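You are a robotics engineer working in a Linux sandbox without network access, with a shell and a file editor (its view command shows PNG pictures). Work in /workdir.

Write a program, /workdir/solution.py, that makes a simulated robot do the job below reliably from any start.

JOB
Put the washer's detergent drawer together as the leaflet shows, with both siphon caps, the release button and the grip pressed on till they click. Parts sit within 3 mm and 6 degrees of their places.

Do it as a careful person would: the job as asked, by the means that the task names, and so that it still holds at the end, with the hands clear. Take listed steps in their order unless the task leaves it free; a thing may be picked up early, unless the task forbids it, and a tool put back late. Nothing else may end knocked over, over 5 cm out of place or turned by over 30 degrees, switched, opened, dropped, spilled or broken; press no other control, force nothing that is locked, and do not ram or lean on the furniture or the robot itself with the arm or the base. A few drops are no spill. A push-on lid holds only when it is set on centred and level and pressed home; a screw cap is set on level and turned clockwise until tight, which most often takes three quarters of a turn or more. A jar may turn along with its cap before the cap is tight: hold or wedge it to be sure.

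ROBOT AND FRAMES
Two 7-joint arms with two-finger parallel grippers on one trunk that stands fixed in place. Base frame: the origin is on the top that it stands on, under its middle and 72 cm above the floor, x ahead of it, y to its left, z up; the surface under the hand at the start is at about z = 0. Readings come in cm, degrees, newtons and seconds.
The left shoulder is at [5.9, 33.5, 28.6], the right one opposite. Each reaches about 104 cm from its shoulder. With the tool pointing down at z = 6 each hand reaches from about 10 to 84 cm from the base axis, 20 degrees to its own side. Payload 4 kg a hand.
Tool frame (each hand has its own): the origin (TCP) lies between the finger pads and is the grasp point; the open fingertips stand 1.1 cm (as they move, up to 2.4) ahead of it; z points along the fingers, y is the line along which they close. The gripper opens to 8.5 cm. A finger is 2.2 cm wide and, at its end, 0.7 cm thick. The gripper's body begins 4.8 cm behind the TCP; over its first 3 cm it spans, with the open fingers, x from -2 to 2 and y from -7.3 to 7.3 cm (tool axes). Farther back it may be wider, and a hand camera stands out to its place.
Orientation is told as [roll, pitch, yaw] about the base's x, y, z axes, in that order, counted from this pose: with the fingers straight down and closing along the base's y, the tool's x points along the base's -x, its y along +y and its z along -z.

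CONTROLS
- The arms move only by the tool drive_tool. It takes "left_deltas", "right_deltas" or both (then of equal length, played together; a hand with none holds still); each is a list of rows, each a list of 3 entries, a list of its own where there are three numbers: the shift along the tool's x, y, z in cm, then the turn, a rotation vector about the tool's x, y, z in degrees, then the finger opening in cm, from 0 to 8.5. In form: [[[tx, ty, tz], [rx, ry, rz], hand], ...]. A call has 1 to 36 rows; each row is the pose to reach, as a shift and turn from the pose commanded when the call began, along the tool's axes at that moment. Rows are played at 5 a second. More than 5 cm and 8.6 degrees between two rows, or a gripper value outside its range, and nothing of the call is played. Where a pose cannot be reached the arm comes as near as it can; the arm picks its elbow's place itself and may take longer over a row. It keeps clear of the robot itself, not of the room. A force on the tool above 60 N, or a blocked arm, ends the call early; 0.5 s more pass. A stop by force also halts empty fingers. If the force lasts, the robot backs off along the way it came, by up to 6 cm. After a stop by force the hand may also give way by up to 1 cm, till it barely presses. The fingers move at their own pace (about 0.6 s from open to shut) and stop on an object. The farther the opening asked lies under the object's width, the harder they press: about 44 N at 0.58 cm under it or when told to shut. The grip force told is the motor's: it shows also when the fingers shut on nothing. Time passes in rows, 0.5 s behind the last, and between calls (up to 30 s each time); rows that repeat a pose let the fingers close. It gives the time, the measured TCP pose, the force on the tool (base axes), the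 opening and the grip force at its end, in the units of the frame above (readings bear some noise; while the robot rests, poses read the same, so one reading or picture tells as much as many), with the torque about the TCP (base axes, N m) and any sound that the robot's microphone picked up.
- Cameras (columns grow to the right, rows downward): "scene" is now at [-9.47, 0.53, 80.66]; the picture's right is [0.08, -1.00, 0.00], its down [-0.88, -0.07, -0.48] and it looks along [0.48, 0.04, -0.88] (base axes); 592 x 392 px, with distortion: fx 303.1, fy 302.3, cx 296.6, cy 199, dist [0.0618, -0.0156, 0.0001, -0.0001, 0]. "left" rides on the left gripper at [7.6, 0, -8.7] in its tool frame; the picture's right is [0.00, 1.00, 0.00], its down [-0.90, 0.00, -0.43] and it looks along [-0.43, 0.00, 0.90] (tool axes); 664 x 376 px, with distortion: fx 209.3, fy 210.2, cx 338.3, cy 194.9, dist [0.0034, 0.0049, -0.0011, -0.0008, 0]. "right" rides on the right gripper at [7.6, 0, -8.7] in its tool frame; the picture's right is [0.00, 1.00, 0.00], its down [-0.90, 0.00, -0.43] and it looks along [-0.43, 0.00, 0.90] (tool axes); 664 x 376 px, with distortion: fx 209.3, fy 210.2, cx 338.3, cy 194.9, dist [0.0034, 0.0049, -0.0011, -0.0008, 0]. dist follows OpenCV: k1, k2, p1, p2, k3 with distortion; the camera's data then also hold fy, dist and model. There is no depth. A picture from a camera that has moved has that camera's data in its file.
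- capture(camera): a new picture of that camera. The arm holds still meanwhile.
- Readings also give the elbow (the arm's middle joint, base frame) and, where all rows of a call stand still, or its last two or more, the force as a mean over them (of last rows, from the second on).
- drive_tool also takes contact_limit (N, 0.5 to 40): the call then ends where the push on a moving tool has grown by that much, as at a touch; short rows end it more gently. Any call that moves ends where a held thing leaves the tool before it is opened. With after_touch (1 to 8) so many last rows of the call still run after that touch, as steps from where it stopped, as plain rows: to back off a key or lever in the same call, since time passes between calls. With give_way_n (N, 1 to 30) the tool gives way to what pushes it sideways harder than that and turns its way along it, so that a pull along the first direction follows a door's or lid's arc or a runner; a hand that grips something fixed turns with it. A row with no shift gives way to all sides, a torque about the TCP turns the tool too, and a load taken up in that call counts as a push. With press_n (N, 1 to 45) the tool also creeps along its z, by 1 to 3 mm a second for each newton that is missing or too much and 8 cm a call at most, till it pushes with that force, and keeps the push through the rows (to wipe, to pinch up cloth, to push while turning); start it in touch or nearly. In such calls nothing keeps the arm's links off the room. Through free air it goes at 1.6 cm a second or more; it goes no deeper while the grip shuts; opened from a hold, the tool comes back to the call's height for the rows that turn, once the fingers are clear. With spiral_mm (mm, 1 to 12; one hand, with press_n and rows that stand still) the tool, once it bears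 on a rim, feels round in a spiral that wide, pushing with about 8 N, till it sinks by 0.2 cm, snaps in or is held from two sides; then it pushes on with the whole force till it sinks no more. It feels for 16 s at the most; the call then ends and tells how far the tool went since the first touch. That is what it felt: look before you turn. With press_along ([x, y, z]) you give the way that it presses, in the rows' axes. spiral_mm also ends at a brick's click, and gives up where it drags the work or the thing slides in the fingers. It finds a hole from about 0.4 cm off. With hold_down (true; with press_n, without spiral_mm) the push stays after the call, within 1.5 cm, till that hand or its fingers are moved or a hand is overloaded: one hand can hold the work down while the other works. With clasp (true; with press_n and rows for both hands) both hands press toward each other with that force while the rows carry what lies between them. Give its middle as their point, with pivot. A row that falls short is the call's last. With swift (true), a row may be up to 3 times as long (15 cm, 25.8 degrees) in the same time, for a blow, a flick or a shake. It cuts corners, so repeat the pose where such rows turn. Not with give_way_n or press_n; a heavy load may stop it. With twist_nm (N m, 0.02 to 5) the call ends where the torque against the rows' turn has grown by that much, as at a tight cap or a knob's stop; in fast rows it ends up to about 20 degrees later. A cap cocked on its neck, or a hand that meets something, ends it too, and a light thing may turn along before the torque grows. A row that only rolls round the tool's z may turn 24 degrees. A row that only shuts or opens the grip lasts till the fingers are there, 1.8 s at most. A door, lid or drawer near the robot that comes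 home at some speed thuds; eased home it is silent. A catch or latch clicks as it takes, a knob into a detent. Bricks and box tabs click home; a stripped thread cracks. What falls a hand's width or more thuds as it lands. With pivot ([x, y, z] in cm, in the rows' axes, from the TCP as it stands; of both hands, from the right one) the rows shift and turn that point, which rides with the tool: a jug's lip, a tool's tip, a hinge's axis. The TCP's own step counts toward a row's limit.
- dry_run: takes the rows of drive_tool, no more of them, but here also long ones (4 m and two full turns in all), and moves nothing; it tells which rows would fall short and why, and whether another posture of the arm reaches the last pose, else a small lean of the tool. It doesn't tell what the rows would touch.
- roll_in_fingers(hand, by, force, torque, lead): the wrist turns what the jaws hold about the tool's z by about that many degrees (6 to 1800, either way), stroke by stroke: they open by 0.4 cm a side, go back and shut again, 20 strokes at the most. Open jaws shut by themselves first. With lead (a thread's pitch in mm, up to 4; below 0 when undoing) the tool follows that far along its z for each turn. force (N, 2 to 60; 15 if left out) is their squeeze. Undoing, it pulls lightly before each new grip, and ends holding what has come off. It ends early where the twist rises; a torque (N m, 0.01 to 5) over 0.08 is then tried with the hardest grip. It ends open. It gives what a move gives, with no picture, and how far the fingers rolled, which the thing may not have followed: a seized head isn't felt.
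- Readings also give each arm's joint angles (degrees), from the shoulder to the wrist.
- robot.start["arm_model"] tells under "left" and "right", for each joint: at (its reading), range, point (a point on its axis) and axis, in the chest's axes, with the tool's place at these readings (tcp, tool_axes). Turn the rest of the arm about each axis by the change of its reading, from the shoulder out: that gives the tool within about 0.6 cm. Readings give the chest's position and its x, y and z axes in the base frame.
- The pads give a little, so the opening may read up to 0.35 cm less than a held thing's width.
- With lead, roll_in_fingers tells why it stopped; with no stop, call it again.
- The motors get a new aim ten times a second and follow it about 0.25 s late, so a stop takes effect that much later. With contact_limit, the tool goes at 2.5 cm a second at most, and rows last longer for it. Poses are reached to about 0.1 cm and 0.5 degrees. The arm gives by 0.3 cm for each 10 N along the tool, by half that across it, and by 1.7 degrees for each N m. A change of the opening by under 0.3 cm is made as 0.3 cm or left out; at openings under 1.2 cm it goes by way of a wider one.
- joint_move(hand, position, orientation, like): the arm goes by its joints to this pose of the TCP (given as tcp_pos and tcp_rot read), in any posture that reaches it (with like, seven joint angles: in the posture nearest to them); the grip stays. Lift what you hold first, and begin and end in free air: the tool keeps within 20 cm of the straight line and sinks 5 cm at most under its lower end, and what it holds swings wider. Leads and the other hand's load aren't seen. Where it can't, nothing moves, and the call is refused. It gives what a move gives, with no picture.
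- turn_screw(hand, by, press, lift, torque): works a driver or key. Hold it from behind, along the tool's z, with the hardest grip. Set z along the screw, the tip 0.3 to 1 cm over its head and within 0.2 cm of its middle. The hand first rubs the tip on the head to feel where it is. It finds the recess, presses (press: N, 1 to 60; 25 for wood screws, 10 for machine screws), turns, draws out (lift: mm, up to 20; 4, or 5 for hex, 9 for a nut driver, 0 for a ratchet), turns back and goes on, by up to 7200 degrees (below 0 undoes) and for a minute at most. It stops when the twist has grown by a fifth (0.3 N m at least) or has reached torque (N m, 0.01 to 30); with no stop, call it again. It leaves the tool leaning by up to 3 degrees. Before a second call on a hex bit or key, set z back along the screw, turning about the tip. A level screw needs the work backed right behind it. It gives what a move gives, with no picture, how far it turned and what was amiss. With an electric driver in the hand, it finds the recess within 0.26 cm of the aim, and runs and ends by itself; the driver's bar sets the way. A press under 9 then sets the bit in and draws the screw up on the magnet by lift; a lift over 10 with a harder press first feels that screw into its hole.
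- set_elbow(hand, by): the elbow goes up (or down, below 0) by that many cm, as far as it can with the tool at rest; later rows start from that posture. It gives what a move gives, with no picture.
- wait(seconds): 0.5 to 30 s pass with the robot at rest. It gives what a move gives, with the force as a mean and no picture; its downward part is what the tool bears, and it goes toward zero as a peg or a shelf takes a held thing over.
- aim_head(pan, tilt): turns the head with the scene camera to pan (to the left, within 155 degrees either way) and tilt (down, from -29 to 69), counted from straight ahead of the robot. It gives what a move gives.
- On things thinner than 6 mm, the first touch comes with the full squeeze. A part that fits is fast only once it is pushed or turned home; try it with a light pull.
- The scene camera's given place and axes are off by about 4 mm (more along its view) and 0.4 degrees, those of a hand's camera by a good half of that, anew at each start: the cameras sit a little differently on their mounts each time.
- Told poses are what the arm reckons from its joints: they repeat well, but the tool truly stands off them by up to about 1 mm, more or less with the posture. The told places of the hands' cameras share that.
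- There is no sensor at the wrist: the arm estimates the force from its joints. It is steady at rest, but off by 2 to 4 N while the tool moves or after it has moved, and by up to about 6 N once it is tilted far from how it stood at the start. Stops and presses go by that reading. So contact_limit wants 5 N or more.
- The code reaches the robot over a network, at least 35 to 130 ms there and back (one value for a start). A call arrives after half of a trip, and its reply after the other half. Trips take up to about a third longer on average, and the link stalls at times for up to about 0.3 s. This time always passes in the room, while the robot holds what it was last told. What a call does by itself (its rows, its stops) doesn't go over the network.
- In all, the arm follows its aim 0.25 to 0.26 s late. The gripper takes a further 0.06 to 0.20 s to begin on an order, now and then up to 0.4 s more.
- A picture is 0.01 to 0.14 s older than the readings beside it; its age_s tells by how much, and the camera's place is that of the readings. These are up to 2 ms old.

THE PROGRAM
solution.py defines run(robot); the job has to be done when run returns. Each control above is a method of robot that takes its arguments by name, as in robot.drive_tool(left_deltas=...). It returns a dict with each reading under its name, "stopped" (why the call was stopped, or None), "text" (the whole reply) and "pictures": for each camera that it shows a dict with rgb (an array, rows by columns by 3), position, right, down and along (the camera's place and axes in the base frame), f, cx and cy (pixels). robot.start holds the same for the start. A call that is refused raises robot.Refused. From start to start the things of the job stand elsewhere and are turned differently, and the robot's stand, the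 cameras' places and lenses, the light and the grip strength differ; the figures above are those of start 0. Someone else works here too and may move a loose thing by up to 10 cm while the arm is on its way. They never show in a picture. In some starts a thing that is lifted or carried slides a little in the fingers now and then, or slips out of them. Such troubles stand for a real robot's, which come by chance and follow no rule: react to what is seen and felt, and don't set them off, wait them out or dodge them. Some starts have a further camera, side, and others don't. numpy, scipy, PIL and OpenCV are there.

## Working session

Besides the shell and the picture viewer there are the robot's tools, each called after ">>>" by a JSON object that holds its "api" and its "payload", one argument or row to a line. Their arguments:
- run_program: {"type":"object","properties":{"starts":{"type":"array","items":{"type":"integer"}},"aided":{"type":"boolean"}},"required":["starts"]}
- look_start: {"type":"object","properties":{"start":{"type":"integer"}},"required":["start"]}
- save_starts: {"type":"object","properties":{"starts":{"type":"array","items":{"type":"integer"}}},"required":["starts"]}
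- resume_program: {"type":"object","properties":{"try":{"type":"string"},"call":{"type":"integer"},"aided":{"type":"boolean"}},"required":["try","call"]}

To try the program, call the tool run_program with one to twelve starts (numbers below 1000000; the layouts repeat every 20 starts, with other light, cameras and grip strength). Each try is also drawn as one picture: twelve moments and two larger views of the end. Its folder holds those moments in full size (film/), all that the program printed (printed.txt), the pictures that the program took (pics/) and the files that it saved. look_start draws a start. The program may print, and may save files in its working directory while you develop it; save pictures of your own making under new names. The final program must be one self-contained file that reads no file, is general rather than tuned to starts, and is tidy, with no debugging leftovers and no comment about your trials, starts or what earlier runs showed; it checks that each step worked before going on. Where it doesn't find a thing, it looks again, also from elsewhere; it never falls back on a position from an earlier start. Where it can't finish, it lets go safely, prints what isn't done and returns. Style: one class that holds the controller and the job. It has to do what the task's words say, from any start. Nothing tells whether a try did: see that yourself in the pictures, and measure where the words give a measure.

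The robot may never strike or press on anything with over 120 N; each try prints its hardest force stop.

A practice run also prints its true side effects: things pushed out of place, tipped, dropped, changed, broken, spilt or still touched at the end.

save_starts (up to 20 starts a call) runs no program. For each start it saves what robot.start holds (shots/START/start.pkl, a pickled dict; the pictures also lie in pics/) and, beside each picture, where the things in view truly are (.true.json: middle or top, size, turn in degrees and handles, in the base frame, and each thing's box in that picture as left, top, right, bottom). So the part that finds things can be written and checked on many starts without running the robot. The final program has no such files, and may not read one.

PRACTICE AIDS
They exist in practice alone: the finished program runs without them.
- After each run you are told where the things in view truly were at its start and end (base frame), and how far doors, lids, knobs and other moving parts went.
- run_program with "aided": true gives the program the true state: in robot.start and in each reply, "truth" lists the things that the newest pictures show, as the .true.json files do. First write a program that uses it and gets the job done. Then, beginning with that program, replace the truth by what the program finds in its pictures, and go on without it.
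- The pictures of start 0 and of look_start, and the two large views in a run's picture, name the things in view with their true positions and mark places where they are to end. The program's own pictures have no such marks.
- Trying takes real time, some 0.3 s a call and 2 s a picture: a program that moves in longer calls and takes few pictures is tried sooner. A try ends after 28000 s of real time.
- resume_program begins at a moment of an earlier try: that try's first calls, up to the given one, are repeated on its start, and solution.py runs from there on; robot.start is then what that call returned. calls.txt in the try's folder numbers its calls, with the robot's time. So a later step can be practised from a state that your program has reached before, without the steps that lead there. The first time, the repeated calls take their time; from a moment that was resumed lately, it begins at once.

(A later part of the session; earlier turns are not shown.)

```bash
cd /workdir && ls src src_v1 dev tmp | head -80 && wc -l src/* && cat dev/build.sh && cat tmp/cfg.py && cat dev/drops.py && cat dev/hooks.py
```

```text
dev:
base.py
build.sh
cal.pkl
calls.py
col.py
drops.py
e1.py
e2.py
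e3.py
e4.py
e5.py
e6.py
e7.py
hooks.py
j.py
m1.pkl
m1.py
m2.pkl
m2.py
meas.py
off.py
rect.py
replay.py
sheet.py
show.py
stats.py
t0.py
t1.py
t2.py
t3.py
t4.py
t4r.sh
t4s.py
t5.py
t6.py
t7.py
t8.py
t8s.py
t9.py

src:
a_head.py
b_motion.py
c_vision.py
d_find.py
e_job.py

src_v1:
a_head.py
b_motion.py
c_vision.py
d_find.py
e_job.py

tmp:
a.png
b.png
c.png
cfg.py
o1
o2
room.png
t4_27.pkl
t4_33.pkl
t8_27.pkl
t8_33.pkl
  266 src/a_head.py
  225 src/b_motion.py
  194 src/c_vision.py
  203 src/d_find.py
  180 src/e_job.py
 1068 total
#!/bin/bash
# build.sh [extra files]: final program, plus development hooks if given
cd /workdir; cat src/a_head.py src/b_motion.py src/c_vision.py <(echo) src/d_find.py src/e_job.py "$@" > solution.py; python3 -c "import ast;ast.parse(open('solution.py').read())"; wc -l solution.py
DROP = ['softener insert', 'prewash insert', 'blue siphon cap', 'liquid gate', 'outlet grid', 'front']; ALL = False; MODE = 'tilt'; SEED = 0; TRIES = 3


# ---- stress test: every part is let fall once
_carry = Assembler.carry
def carry(s, part):
    if getattr(part, 'dropped', False) or part.name not in DROP: return _carry(s, part)
    part.dropped = True
    rng = np.random.default_rng(int(abs(s.robot.start['left_tcp_pos'][0] * 100)) + 7 * s.parts.index(part) + SEED)
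    start, end = part.pose, s.seat(part)
    height = s.ceiling(part, start, end, norm(part.shape.half[:2]) + 1.5) + 3
    s.drive(WORKER, at_height(start, height) @ part.grasp, step=3)
    if MODE == 'way':
        share = rng.uniform(0, 1.1); pose = at_height(frame(*min(share, 1) * (end - start)[:3, 3]) @ start, height)
        rows = [[[*map(float, to_step(inv(s.aim[WORKER]) @ pose @ part.grasp)[:3] * k / 10)], [0, 0, 0], 0.0 if k < 7 else 5.0] for k in range(1, 13)]
        s.held.clear(); s.state = s.robot.drive_tool(left_deltas=rows); s.aim[WORKER] = s.tool(WORKER); s.opening[WORKER] = 5.0
    else:
        pose = frame(rng.uniform(27, 33), rng.uniform(-8, -4), height + 1) @ frame(yaw=rng.uniform(-40, 40) + np.degrees(np.arctan2(start[1, 0], start[0, 0])))
        s.drive(WORKER, pose @ part.grasp)
        axis = rng.uniform(0, 2 * np.pi); tool = pose @ part.grasp; lean = from_step(np.r_[0, 0, 0, np.cos(axis), np.sin(axis), 0] * 35)
        s.drive(WORKER, at_height(tool @ lean, 13)); s.held.clear(); s.drive(WORKER, opening=min(part.pinch[3] + 3, 8), hold=2)
    raise RuntimeError('let fall')
Assembler.carry = carry
def assemble(s):
    s.get_ready()
    for part in s.parts:
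        if part.name not in DROP and not ALL or part.base is not s.body and not part.base.seated: continue
        s.clicked = False
        for k in range(TRIES):
            try:
                if k: s.free_hands()
                s.put_on(part); break
            except (RuntimeError, s.robot.Refused) as trouble:
                print(f"{part.name}: {str(trouble)[:150]}."); part.pose = None
        else: s.free_hands()
        print(part.name, 'SEATED' if part.seated else 'FAILED')
Assembler.assemble = assemble


# ---- development hooks
import pickle, time
class Recorder:
    def __init__(s, robot):
        s.r, s.log, s.Refused, s.start = robot, [], robot.Refused, robot.start
        s.keep('start', {}, robot.start)
    def keep(s, name, kw, out):
        o = {k: v for k, v in out.items() if k not in ('pictures', 'arm_model')}
        if name == 'capture':
            o['pictures'] = {c: {**{k: v for k, v in p.items() if k != 'rgb'}, 'png': cv2.imencode('.png', p['rgb'])[1]} for c, p in out['pictures'].items()}
        s.log.append((name, kw, o))
    def __getattr__(s, name):
        def call(**kw):
            out = getattr(s.r, name)(**kw); s.keep(name, kw, out); return out
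        return call
NOTES = []
def note(s, *a):
    NOTES.append('%5.1f #%d ' % (s.state['time_s'], len(s.robot.log) - 1) + ' '.join(np.array2string(np.asarray(x), precision=2, suppress_small=True) if isinstance(x, (float, np.ndarray, list)) else str(x) for x in a))
def hook(name, after):
    f = getattr(Assembler, name)
    def g(s, *a, **k):
        try: out = f(s, *a, **k)
        except RuntimeError as e:
            note(s, name, 'RAISED', e); raise
        after(s, out, *a); return out
    setattr(Assembler, name, g)
hook('locate', lambda s, o, p, v: note(s, 'locate', p.name, len(v), p.match, None if p.pose is None else to_step(p.pose)))
hook('measure_held', lambda s, o, p: note(s, 'held', p.name, p.match, p.slide, 'body', s.body.match, 'off', to_step(inv(s.seat(p)) @ p.pose)))
hook('fit_together', lambda s, o, p, pv, pl, v: pl is not HELD_PLAY and note(s, 'check', p.name, p.match, to_step(inv(s.seat(p)) @ p.pose)))
hook('feel', lambda s, o, h, t, *a: note(s, 'feel', o, (s.tool(h) - t)[:3, 3], s.state.get('heard') or ''))
hook('search', lambda s, o, p: note(s, 'search', p.name, p.match, 'middle', placed(p.pose, p.shape.middle), 'up', p.pose[:3, 2], 'x', p.pose[:3, 0], 'spot', s.spot[:2]))
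hook('plan_handover', lambda s, o, p: note(s, 'handover', 'width', o[1], 'hold', o[0][:3, 3], o[0][:3, 2], o[0][:3, 1], *(() if o[2] is None else ('pinch', o[2][:3, 2], o[2][:3, 1]))))
hook('stand_up', lambda s, o, p: note(s, 'stood up', p.name))
hook('press', lambda s, o, p: note(s, 'pressed', p.name))
hook('get_ready', lambda s, o: note(s, 'mounts', *[to_step(m) for m in s.mount.values()]))
hook('put_on', lambda s, o, p: note(s, '== done', p.name))
def run(robot):
    rec = Recorder(robot); t = time.process_time()
    try: Assembler(rec).run()
    finally:
        pickle.dump(rec.log, open('log.pkl', 'wb')); open('notes.txt', 'w').write('\n'.join(NOTES) + '\n')
        n = {}
        for l in NOTES:
            if ' held ' in l: k = l.split(' held ')[1][:4]; n[k] = n.get(k, -2) + 1
        print('cpu %.0f' % (time.process_time() - t), 'pecks', {k: v for k, v in n.items() if v})
```

```bash
cd /workdir && cat src/a_head.py
```

```text
"""Puts the washer's detergent drawer together in the order of its leaflet.

One hand, the worker, picks and sets every part; the other lends its camera from the side.
Parts are found by colour and measured by fitting their outlines to the edges in the pictures.
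Lengths are in cm and angles in degrees; a pose is a 4 x 4 matrix in the base frame.
"""
from copy import copy
from itertools import product
from types import SimpleNamespace

import cv2
import numpy as np
from numpy.linalg import inv, norm
from scipy.ndimage import gaussian_filter, map_coordinates
from scipy.spatial.transform import Rotation

NOISE = np.random.default_rng(0).uniform(-1, 1, (5000, 3))


def frame(x=0, y=0, z=0, roll=0, pitch=0, yaw=0):
    pose = np.eye(4)
    pose[:3, :3] = Rotation.from_euler("xyz", [roll, pitch, yaw], degrees=True).as_matrix()
    pose[:3, 3] = x, y, z
    return pose


def from_step(step):
    """The pose for a shift and a rotation vector."""
    pose = frame(*step[:3])
    pose[:3, :3] = Rotation.from_rotvec(step[3:], degrees=True).as_matrix()
    return pose


def to_step(pose):
    return np.r_[pose[:3, 3], Rotation.from_matrix(pose[:3, :3]).as_rotvec(degrees=True)]


def placed(pose, points):
    return points @ pose[:3, :3].T + pose[:3, 3]


def raised(pose, by):
    return frame(z=by) @ pose


def at_height(pose, z):
    return raised(pose, z - pose[2, 3])


def backed(tool, by):
    return tool @ frame(z=-by)


def tilt(pose):
    """How far the pose's z axis is from the vertical, pointing up."""
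    return np.degrees(np.arccos(np.clip(pose[2, 2], -1, 1)))


def standing(pose):
    """The nearest pose that stands level on the board."""
    return frame(*pose[:2, 3], BOARD_TOP, yaw=np.degrees(np.arctan2(pose[1, 0], pose[0, 0])))


def unit(vectors):
    return vectors / (norm(vectors, axis=-1, keepdims=True) + 1e-9)


def spread(reach, step):
    """Evenly spaced values from -reach to reach."""
    return np.linspace(-reach, reach, 2 * int(np.ceil(reach / step - 1e-6)) + 1)


def box(x, y, z, rounding=0):
    """A box by its extent along each axis: a pair of limits, or a half size about zero."""
    low, high = np.transpose([(-s, s) if np.isscalar(s) else sorted(s) for s in (x, y, z)])
    return np.r_[low, high, rounding]


def rod(radius, foot, top, rounding=0, at=(0, 0)):
    return np.r_[at, radius, foot, top, rounding]


def tray(x, y, foot=0.15, top=4.2, wall=0.3):
    return [box(x, y, (foot, 0.4)),
            *(box((s * x, s * (x - wall)), y, (foot, top)) for s in (-1, 1)),
            *(box(x, (s * y, s * (y - wall)), (foot, top)) for s in (-1, 1))]


def solid(boxes=(), rods=(), spacing=0.3):
    """A shape of boxes and upright rods, with points on its edges.

    Each point has the edge's direction, the normals of its two faces, a radius and a length.
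    """
    boxes, rods = np.reshape(boxes, (-1, 7)), np.reshape(rods, (-1, 6))
    axes, marks = np.eye(3), []

    def straight_edges(low, high, radius, k):
        count = int(np.ceil((high[k] - low[k]) / spacing))
        length = (high[k] - low[k]) / count
        for first, second, n in product((-1, 1), (-1, 1), range(count)):
            a, b = first * axes[k - 1], second * axes[k - 2]
            point = (low + high) / 2 + (a + b) * ((high - low) / 2 - radius)
            point[k] = low[k] + (n + 0.5) * length
            marks.append([*point, *axes[k], *a, *b, radius, length])

    for limits, k in product(boxes, range(3)):
        straight_edges(limits[:3], limits[3:6], limits[6], k)
    for x, y, r, foot, top, rounding in rods:
        straight_edges(np.array([x - r, y - r, foot]), np.array([x + r, y + r, top]), r, 2)
        for angle, (z, up) in product(np.arange(32) * np.pi / 16, ((foot, -1), (top, 1))):
            c, s = np.cos(angle), np.sin(angle)
            point = x + (r - rounding) * c, y + (r - rounding) * s, z - up * rounding
            marks.append([*point, -s, c, 0, c, s, 0, 0, 0, up, rounding, r / 5])
    marks = np.array(marks)
    inset = 0.3 * boxes[:, 6:]
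    shape = SimpleNamespace(low=boxes[:, :3] + inset, high=boxes[:, 3:6] - inset,
                            rods=rods[:, :5] + 0.3 * rods[:, 5:] * (0, 0, -1, 1, -1))
    point, a, b, radius = marks[:, :3], marks[:, 6:9], marks[:, 9:12], marks[:, 12:13]
    for probe in (a - b, b - a):
        start = point + radius * (a + b) + 0.02 * probe
        marks[crosses(shape, start, start + 0.001), 13] = 0
    marks = marks[marks[:, 13] > 0]
    shape.point, shape.along, shape.face_a, shape.face_b = np.split(marks[:, :12], 4, axis=1)
    shape.radius, shape.length = marks[:, 12], marks[:, 13]
    shape.hull = shape.point + shape.radius[:, None] * unit(shape.face_a + shape.face_b)
    shape.middle = (shape.hull.min(0) + shape.hull.max(0)) / 2
    shape.top = shape.hull[:, 2].max()
    shape.half = shape.hull.max(0) - shape.middle
    cloud = shape.middle + shape.half * NOISE
    shape.core = cloud[crosses(shape, cloud, cloud + 0.001)][:len(NOISE) // 5]
    return shape


def crosses(shape, starts, end):
    """Which of the lines from the starts to the end pass through the shape."""
    starts, way = starts[:, None], (end - starts)[:, None] + 1e-9
    one, other = (shape.low - starts) / way, (shape.high - starts) / way
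    enter, leave = np.minimum(one, other).max(2), np.maximum(one, other).min(2)
    if len(shape.rods):
        off = starts[..., :2] - shape.rods[:, :2]
        square = (way[..., :2] ** 2).sum(2)
        nearest = -(off * way[..., :2]).sum(2) / square
        half = nearest ** 2 - ((off ** 2).sum(2) - shape.rods[:, 2] ** 2) / square
        half = np.sqrt(np.maximum(half, 0))
        ends = (shape.rods[:, 3:] - starts[..., 2:]) / way[..., 2:]
        enter = np.hstack([enter, np.maximum(nearest - half, ends.min(2))])
        leave = np.hstack([leave, np.minimum(nearest + half, ends.max(2))])
    return (np.maximum(enter, 0) < np.minimum(leave, 1)).any(1)


def fingertip(opening):
    """How far the fingertips stand ahead of the TCP."""
    return np.sqrt(5.7 ** 2 - (opening / 2 - 0.55) ** 2) - 3.24


def gripper(opening, camera=False):
    """Boxes in the tool frame that cover the fingers, their links, the palm and the camera."""
    tip, gap = fingertip(opening), opening / 2 + 0.03
    boxes = [box(3.8, 4.5, (-16, -6.5))] + camera * [box((-6, 10.5), 3, (-16, -7))]
    for s in (-1, 1):
        boxes += [box(1.2, (s * gap, s * (gap + 1.3)), (tip - 4, tip + 0.1)),
                  box(1.5, (s * (gap + 0.3), s * (gap + 3.0)), (tip - 5.5, tip - 3.3)),
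                  box(2.0, (s * (gap - 0.8), s * (gap + 4.5)), (-10, tip - 4.5))]
    boxes = np.array(boxes)
    return SimpleNamespace(low=boxes[:, :3], high=boxes[:, 3:6], rods=())


def covered(points, tool, opening):
    """How many of the points a hand at that pose would cover."""
    hand, points = gripper(opening, camera=True), placed(inv(tool), points)
    points = points[(points[:, 2] < 2.6) & (abs(points) < 16).all(1), None]
    return ((points > hand.low) & (points < hand.high)).all(2).any(1).sum()


def body_shape():
    boxes = tray(7, 11, 0, 5) + [box(0.15, 11, (0, 5))]
    boxes += [box((0, x), (y - 0.15, y + 0.15), (0, 5)) for x, y in ((7, 2), (7, -5.15), (-7, 5.3))]
    boxes += [box(3.8, (11, 11.5), (0, 5)), box(4.8, (11.5, 12), (0, 5))]
    boxes += [box(x, (y + s * 0.275, y + s * 0.575), (0, 4.7))
              for x, y, s in product(((-6.7, -6.3), (-0.55, -0.15)), (-0.5, -7.5), (-1, 1))]
    return solid(boxes, [rod(r, 0, top, at=(3.425, -8)) for r, top in ((0.5, 4.3), (0.8, 3))], 0.45)


def front_shape():
    return solid([box(8.2, (-0.2, 1.2), (0, 6.6), 0.34), box(2.5, (0.2, 0.8), (6, 7.6)),
                  box(5.6, (-1.2, 0), (4.8, 5.6)),
                  *(box((s * 3.95, s * 5.6), (-1.2, 0), (0, 5.6)) for s in (-1, 1))])


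TUBE = [rod(0.6, 0.3, 5.6), rod(0.8, 0.3, 2.0)]
CAP = solid(rods=[rod(1.06, 0, 3.9), rod(1.4, 3.8, 4.7, 0.15)])
PLATE = solid([box(3.2, 0.2, (0, 4.4)), box(1.3, 0.2, (0, 6.6))])
BUTTON = solid(rods=[rod(0.86, 0, 2.1), rod(1.4, 2.0, 3.2, 0.15)])

# The parts in the leaflet's order, each with its origin in the middle of its foot.
# repeat: the turn after which it looks the same (0: round).   base, seat: what it sits on, where.
# entry: how far over the seat it meets its guides.   clicks: it has to be pressed on.
# pinch: y and z of the fingertips, the turn of the hand and the width between the pads.
BODY = dict(name="body", colour="white", shape=body_shape(), repeat=360)
PARTS = [
    dict(name="softener insert", colour="light blue", shape=solid(tray(3.2, 4.22), TUBE),
         repeat=180, base="body", seat=(3.425, 6.425, 0.4), entry=4.6, pinch=(0, 2.25, 0, 1.2)),
    dict(name="bleach insert", colour="olive, wood", shape=solid(tray(3.2, 3.37), TUBE),
         repeat=180, base="body", seat=(3.425, -1.575, 0.4), entry=4.6, pinch=(0, 2.25, 0, 1.2)),
    dict(name="prewash insert", colour="green",
         shape=solid(tray(3.22, 2.54) + [box(0.3, 1.2, (0.3, 6.2))]),
         repeat=180, base="body", seat=(-3.425, 8.075, 0.4), entry=4.6, pinch=(0, 2.2, 90, 0.6)),
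    dict(name="blue siphon cap", colour="blue, light blue", shape=CAP, clicks=True,
         repeat=0, base="softener insert", seat=(0, 0, 2.0), entry=3.6, pinch=(0, 2.8, 0, 2.8)),
    dict(name="yellow siphon cap", colour="yellow, olive", shape=CAP, clicks=True,
         repeat=0, base="bleach insert", seat=(0, 0, 2.0), entry=3.6, pinch=(0, 2.8, 0, 2.8)),
    dict(name="liquid gate", colour="teal", shape=PLATE,
         repeat=180, base="body", seat=(-3.425, -0.5, 0.4), entry=4.6, pinch=(0, 2.9, 0, 0.4)),
    dict(name="outlet grid", colour="grey", shape=PLATE,
         repeat=180, base="body", seat=(-3.425, -7.5, 0.4), entry=4.6, pinch=(0, 2.9, 0, 0.4)),
    dict(name="release button", colour="red", shape=BUTTON, clicks=True,
         repeat=0, base="body", seat=(3.425, -8, 3.0), entry=1.3, pinch=(0, 1.6, 0, 2.8)),
    dict(name="front", colour="grey, black", shape=front_shape(),
         repeat=360, base="body", seat=(0, 12.27, 0.2), entry=4.8, pinch=(0.5, 5.7, 0, 1.4)),
    dict(name="grip", colour="white", shape=solid([box(5.5, 1.2, (0, 1.7), 0.34)]), clicks=True,
         repeat=180, base="front", seat=(0, 0.5, 6.6), entry=1.0, pinch=(0, 0.2, 0, 2.4)),
]

# Lit and shaded tints, in a light that gives the work board the first of its own.
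TINTS = {
    "board": [(76, 93, 120), (50, 63, 85)], "wood": [(211, 187, 140), (160, 128, 85)],
    "black": [(20, 20, 19)], "white": [(220, 219, 215), (155, 154, 150)],
    "grey": [(98, 98, 98), (66, 66, 69), (42, 42, 46)],
    "light blue": [(160, 190, 218), (105, 138, 172), (66, 102, 138)],
    "blue": [(86, 134, 205), (28, 70, 150)], "olive": [(205, 195, 125), (135, 120, 58)],
    "yellow": [(224, 205, 69), (160, 130, 18)], "red": [(198, 77, 67), (110, 22, 20)],
    "green": [(135, 175, 138), (66, 102, 68), (32, 60, 34)],
    "teal": [(14, 86, 88), (70, 145, 145)],
}

DOWN = np.diag([-1.0, 1.0, -1.0, 1.0])     # the tool's axes when its angles read zero
CAMERA = np.array([[0, -0.9026, -0.4305, 7.56], [1, 0, 0, 0],
                   [0, -0.4305, 0.9026, -8.6], [0, 0, 0, 1]])     # in the tool frame
SIDE = {"left": 1, "right": -1}
WORKER, OBSERVER = SIDE
OPEN = 8.5
TRAVEL_HEIGHT = 19
ELBOW_UP = {"left": [0, 5, -5, 115, 0, 60, 0], "right": [0, -18, 0, 113, 0, 85, -92]}     # joints
REST = {"left": frame(33, 34, 30, yaw=180) @ DOWN, "right": frame(24, -32, 35, yaw=90) @ DOWN}
MEETING = (37, -4, 21)     # where one hand passes a part to the other
WIDE_TOUR = [frame(33, y, 24, yaw=180) @ DOWN for y in (34, 12, -10)]
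CLOSE_TOUR = [frame(x, y, 17, yaw=yaw) @ DOWN for x, yaw, ys in (
    (33, 260, (-6, 10, 26, 40)), (35, 180, (32, 16, 0, -16)), (33, 100, (-22, -6, 10, 26))) for y in ys]
FOUND, CLEAR = 0.18, 0.45     # shares of a part's outline that lie on edges
BOARD_TOP = 0.9
SPACE = np.moveaxis(np.mgrid[10:56:0.5, -36:56:0.5, 0:12:0.5], 0, -1)     # where to search
TABLE = SPACE[:, :, 0]

# How far a pose may be off before a fit: three shifts and three turns.
MOUNT_PLAY = (0.25, 0.25, 0.25, 0.4, 0.4, 0.4)
VIEW_PLAY = (0.05, 0.05, 0.05, 0.12, 0.12, 0.12)
STANDING_PLAY = (1, 1, 0.03, 0.1, 0.1, 5)
SEATED_PLAY = (0.15, 0.15, 0.02, 0.3, 0.3, 1)
FIXED_PLAY = (0.03, 0.03, 0.03, 0.1, 0.1, 0.1)
LOOSE_PLAY = (1, 1, 1, 5, 5, 5)
HELD_PLAY = (1, 0.1, 1, 0.3, 5, 2)
GLARE_PLAY = 0.5     # pixels

# Where a part that does not go in is tried next, across its seat.
PECKS = [(0, 0), (0, 0), (0.1, 0), (-0.1, 0), (0, 0.1), (0, -0.1), (0.1, 0.1), (-0.1, -0.1),
         (0.1, -0.1), (-0.1, 0.1), (0.2, 0), (-0.2, 0), (0, 0.2), (0, -0.2)]
```

```bash
cd /workdir && cat src/b_motion.py
```

```text
class Assembler:
    """Drives the robot through the job. A step that fails raises RuntimeError."""

    def __init__(self, robot):
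        self.robot, self.state = robot, robot.start
        self.aim = {hand: self.tool(hand) for hand in SIDE}     # the poses last commanded
        self.opening = {hand: OPEN for hand in SIDE}
        self.mount = {hand: np.eye(4) for hand in SIDE}     # corrections of the cameras' places
        self.held = {}     # for a hand that holds something: its width
        self.clicked = False
        self.spot = None     # a free place on the board
        self.chance = np.random.default_rng(0)
        named = {p["name"]: SimpleNamespace(**{"clicks": False, **p}, pose=None, seated=False)
                 for p in [BODY] + PARTS}
        self.body, *self.parts = named.values()
        for part in self.parts:
            part.base = named[part.base]

    def located(self):
        return [part for part in [self.body] + self.parts if part.pose is not None]

    @staticmethod
    def seat(part):
        return part.base.pose @ frame(*part.seat)

    def reseat(self):
        """Lets the parts that are put on follow the body."""
        for part in self.parts:
            if part.seated:
                part.pose = self.seat(part)

    # ---------------------------------------------------------------- moving

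    def tool(self, hand):
        return frame(*self.state[hand + "_tcp_pos"], *self.state[hand + "_tcp_rot"]) @ DOWN

    def drive(self, hand, target=None, opening=None, step=4.5, hold=0, **options):
        """Moves the tool in a straight line, then holds it there for so many rows."""
        if opening is not None:
            self.opening[hand] = float(opening)
        move = np.zeros(6) if target is None else to_step(inv(self.aim[hand]) @ target)
        count = int(np.ceil(np.clip(max(norm(move[:3]) / step, norm(move[3:]) / 8), 1, 36 - hold)))
        rows = [[*(min(k / count, 1) * move).reshape(2, 3).tolist(), self.opening[hand]]
                for k in range(1, count + hold + 1)]
        self.state = self.robot.drive_tool(**{hand + "_deltas": rows}, **options)
        stopped, heard = self.state["stopped"], str(self.state.get("heard"))
        self.clicked = (self.clicked or "snap" in heard) and "pop" not in heard
        aim = self.aim[hand] @ from_step(move)
        error = to_step(inv(aim) @ self.tool(hand))
        trust = 1 if stopped or norm(error[:3]) > 0.25 else 0.4 if move.any() else 0.1
        self.aim[hand] = aim @ from_step(trust * error)
        self.check_hold()
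        if stopped and not options:
            raise RuntimeError(f"the {hand} hand was stopped: {stopped}")

    def check_hold(self):
        for hand, width in self.held.items():
            if abs(self.state[hand + "_width"] - width) > 0.35:
                del self.held[hand]
                raise RuntimeError(f"it slipped out of the {hand} hand")

    def feel(self, hand, target, step=0.5):
        """Moves the hand slowly till it touches something; tells whether it did."""
        self.drive(hand, target, step=step, contact_limit=7)
        return bool(self.state["stopped"])

    @staticmethod
    def posture(hand, pose):
        """The wrist's twist and its distance from the shoulder with the tool at that pose."""
        arm = pose[:3, 3] - 31 * pose[:3, 2] - (6, 33.5 * SIDE[hand], 28.6)
        twist = np.degrees(np.arctan2(-pose[0, 1], pose[1, 1]) - np.arctan2(arm[1], arm[0]))
        return twist % 360 - 180, norm(arm)

    def travel(self, hand, target, opening=None):
        """Moves through free air, turning the way that the wrist allows."""
        turn = self.posture(hand, target)[0] + SIDE[hand] * self.state[hand + "_joint angles"][6]
        if abs(turn) > 120:
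            halfway = frame(yaw=turn / 2) @ self.tool(hand)
            halfway[:3, 3] = (self.tool(hand)[:3, 3] + target[:3, 3]) / 2
            self.drive(hand, halfway, opening)
        self.drive(hand, target, opening)
        if not self.is_at(hand, target):
            self.swing(hand, target)

    def is_at(self, hand, target):
        error = to_step(inv(target) @ self.tool(hand))
        return norm(error[:3]) < 1 and norm(error[3:]) < 4

    def swing(self, hand, target):
        """Goes to the pose by the joints, into the posture with the elbow up."""
        angles = Rotation.from_matrix((target @ DOWN)[:3, :3]).as_euler("xyz", degrees=True)
        self.state = self.robot.joint_move(hand=hand, position=target[:3, 3].tolist(),
                                           orientation=angles.tolist(), like=ELBOW_UP[hand])
        self.aim[hand] = self.tool(hand)
        self.check_hold()
        if not self.is_at(hand, target):
            raise RuntimeError(f"the {hand} hand does not get there")

    def rise(self, hand):
        if self.tool(hand)[2, 3] < TRAVEL_HEIGHT - 0.5:
            self.drive(hand, at_height(self.tool(hand), TRAVEL_HEIGHT))

    def rest(self, hand):
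        if not self.is_at(hand, REST[hand]):
            self.travel(hand, REST[hand])

    def point_camera(self, hand, target, distance, yaw, elevation):
        pose = frame(*target, pitch=elevation - 64.5, yaw=yaw) @ DOWN @ frame(*-CAMERA[:3, 3])
        self.travel(hand, pose @ frame(*-distance * CAMERA[:3, 2]))

    def watch(self, part):
        """Brings the observer to look at the part's seat, along the worker's closing line."""
        closing = (self.seat(part) @ part.grasp)[:2, 1]
        yaw = 90 if abs(closing[1]) > abs(closing[0]) else 135
        self.point_camera(OBSERVER, raised(self.seat(part), part.entry + 2)[:3, 3], 26, yaw, 30)

    def grasp(self, hand, target, width):
        """Moves the fingers along their axis round something of that width and shuts them."""
        self.drive(hand, opening=min(width + 1.5, OPEN), hold=1)
        self.drive(hand, backed(target, norm((self.tool(hand) - target)[:3, 3]) - 0.4))
        if self.feel(hand, target) and norm((self.tool(hand) - target)[:3, 3]) > 0.4:
            raise RuntimeError("the fingers met something on their way")
        self.drive(hand, opening=0, hold=3)
        if abs(self.state[hand + "_width"] - width) > min(0.2 + 0.1 * width, 0.6):
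            raise RuntimeError("the fingers missed it")
        self.held[hand] = self.state[hand + "_width"]

    def let_go(self, hand, distance):
        """Opens the fingers a little and draws them back."""
        self.held.pop(hand, None)
        self.drive(hand, opening=min(self.state[hand + "_width"] + 0.7, OPEN), hold=2)
        self.drive(hand, backed(self.tool(hand), distance), step=2)

    def set_down(self, hand, pose):
        """Puts what the hand holds on the free spot, with the tool turned like that pose."""
        above = frame(*self.spot[:2] - pose[:2, 3]) @ at_height(pose, TRAVEL_HEIGHT)
        self.swing(hand, above)
        self.feel(hand, at_height(above, BOARD_TOP + 1))
        self.let_go(hand, 6)
        self.rise(hand)

    # ---------------------------------------------------------------- planning

    def obstacles(self, part):
        return np.vstack([placed(p.pose, p.shape.hull) for p in self.located() if p is not part])

    def ceiling(self, part, start, end, margin):
        """The highest point of the other parts beside the way from start to end."""
        points = self.obstacles(part)
        offsets, way = points[:, :2] - start[:2, 3], end[:2, 3] - start[:2, 3]
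        along = np.clip(offsets @ way / (way @ way + 1e-9), 0, 1)
        return points[norm(offsets - along[:, None] * way, axis=1) < margin, 2].max(initial=3)

    def strain(self, hand, pose):
        """How awkward a pose is for that arm."""
        twist, distance = self.posture(hand, pose)
        return (max(0, abs(twist) - 60) / 60) ** 2 + (max(0, 28 - distance) / 1.5) ** 2

    @staticmethod
    def pinches(part):
        """The part's own pinch in all ways: a turn of the part, the tool's pose in it, a cost."""
        y, z, hand_turn, width = part.pinch
        for turn, flip, lean in product(range(0, 360, part.repeat or 30), (0, 180), (0, -15, 15)):
            grasp = frame(0, y, z + fingertip(width) + abs(lean) / 75, 0, lean, hand_turn + flip)
            yield frame(yaw=turn), grasp @ DOWN, abs(lean) / 45

    def plan_grasp(self, part):
        """Chooses the pinch that suits the arm best, both at the part and at its seat."""
        plans, obstacles = [], self.obstacles(part)
        for turn, grasp, cost in self.pinches(part):
            here, there = part.pose @ turn @ grasp, self.seat(part) @ grasp
            cost += self.strain(WORKER, here) + self.strain(WORKER, there)
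            cost += 0.1 * covered(obstacles, here, part.pinch[3] + 1.5)
            cost += (norm(to_step(inv(here) @ there)[3:])
                     + 0.2 * norm(to_step(inv(here) @ self.tool(WORKER))[3:])) / 500
            plans.append((cost, part.pose @ turn, grasp))
        _, part.pose, part.grasp = min(plans, key=lambda plan: plan[0])

    def holds(self, part):
        """Ways to take a fallen part from above: a cost, the tool's pose and the width."""
        points = placed(part.pose, np.vstack([part.shape.core, part.shape.hull]))
        obstacles, axes = np.vstack([points, self.obstacles(part)]), part.pose[:3, :3].T
        if not part.repeat:
            axes = unit(np.array([axes[2], np.cross(axes[2], (0, 0, 1))]))
        for (x, y, z), lean, _ in product([*axes, *-axes], (0, -20, 20), range(50)):
            if abs(z) > 0.55:
                continue
            tips = frame(*self.chance.choice(points), *np.degrees([np.arcsin(z), 0, np.arctan2(-x, y)]))
            tips = tips @ frame(pitch=lean) @ DOWN
            tips = at_height(tips, max(tips[2, 3] - 1, points[:, 2].min() + abs(lean) / 50 + abs(z)))
            local = placed(inv(tips), points)
            local = local[(abs(local[:, 0]) < 1.1) & (local[:, 2] < 0)]
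            if len(local) < 10 or np.ptp(local[:, 1]) > OPEN - 1.2:
                continue
            ends = local[:, 1].min(), local[:, 1].max()
            one, other = (local[abs(local[:, 1] - end) < 0.12].mean(0) for end in ends)
            tool, width = tips @ frame(0, np.mean(ends), -fingertip(np.ptp(ends))), np.ptp(ends)
            cost = self.strain(WORKER, tool) + abs(lean) / 45 + 0.1 * covered(obstacles, tool, width + 1.5)
            cost += 0.2 / max(-max(one[2], other[2]), 0.02) + norm((one - other)[::2]) + abs(one + other)[0]
            yield cost + 0.1 * norm(tips[:2, 3] - points[:, :2].mean(0)), tool, width

    def plan_handover(self, part):
        """Chooses the worker's hold on a fallen part, its width, the observer's pinch and the
        part's pose as it is passed; that is None if the hands can't both be at it."""
        plans = []
        for cost, tool, width in sorted(self.holds(part), key=lambda hold: hold[0])[:40]:
            hold, hand = inv(part.pose) @ tool, gripper(width + 1.5, camera=True)
            points = hand.low + (hand.high - hand.low) * (0.5 + 0.6 * NOISE[:150, None])
            points = placed(hold, points.reshape(-1, 3))
            plans.append((cost + 6, hold, width, None, None))
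            for turn, pinch, extra in self.pinches(part):
                ways = hold[:3, 2], (turn @ pinch)[:3, 2]
                apart, down = norm(np.subtract(*ways)) / 2, norm(np.add(*ways)) / 2 + 0.02
                meeting = frame(*MEETING)
                meeting[:3, :3] = Rotation.align_vectors([(0, -apart, -down), (0, apart, -down)], ways)[0].as_matrix()
                meeting = meeting @ frame(*-part.shape.middle)
                extra += 0.5 * covered(points, turn @ pinch, part.pinch[3] + 1.5)
                extra += 0.2 * (self.strain(WORKER, meeting @ hold) + self.strain(OBSERVER, meeting @ turn @ pinch))
                plans.append((cost + extra, hold, width, turn @ pinch, meeting))
        if not plans:
            raise RuntimeError("it can't be taken as it lies")
        return min(plans, key=lambda plan: plan[0])[1:]
```

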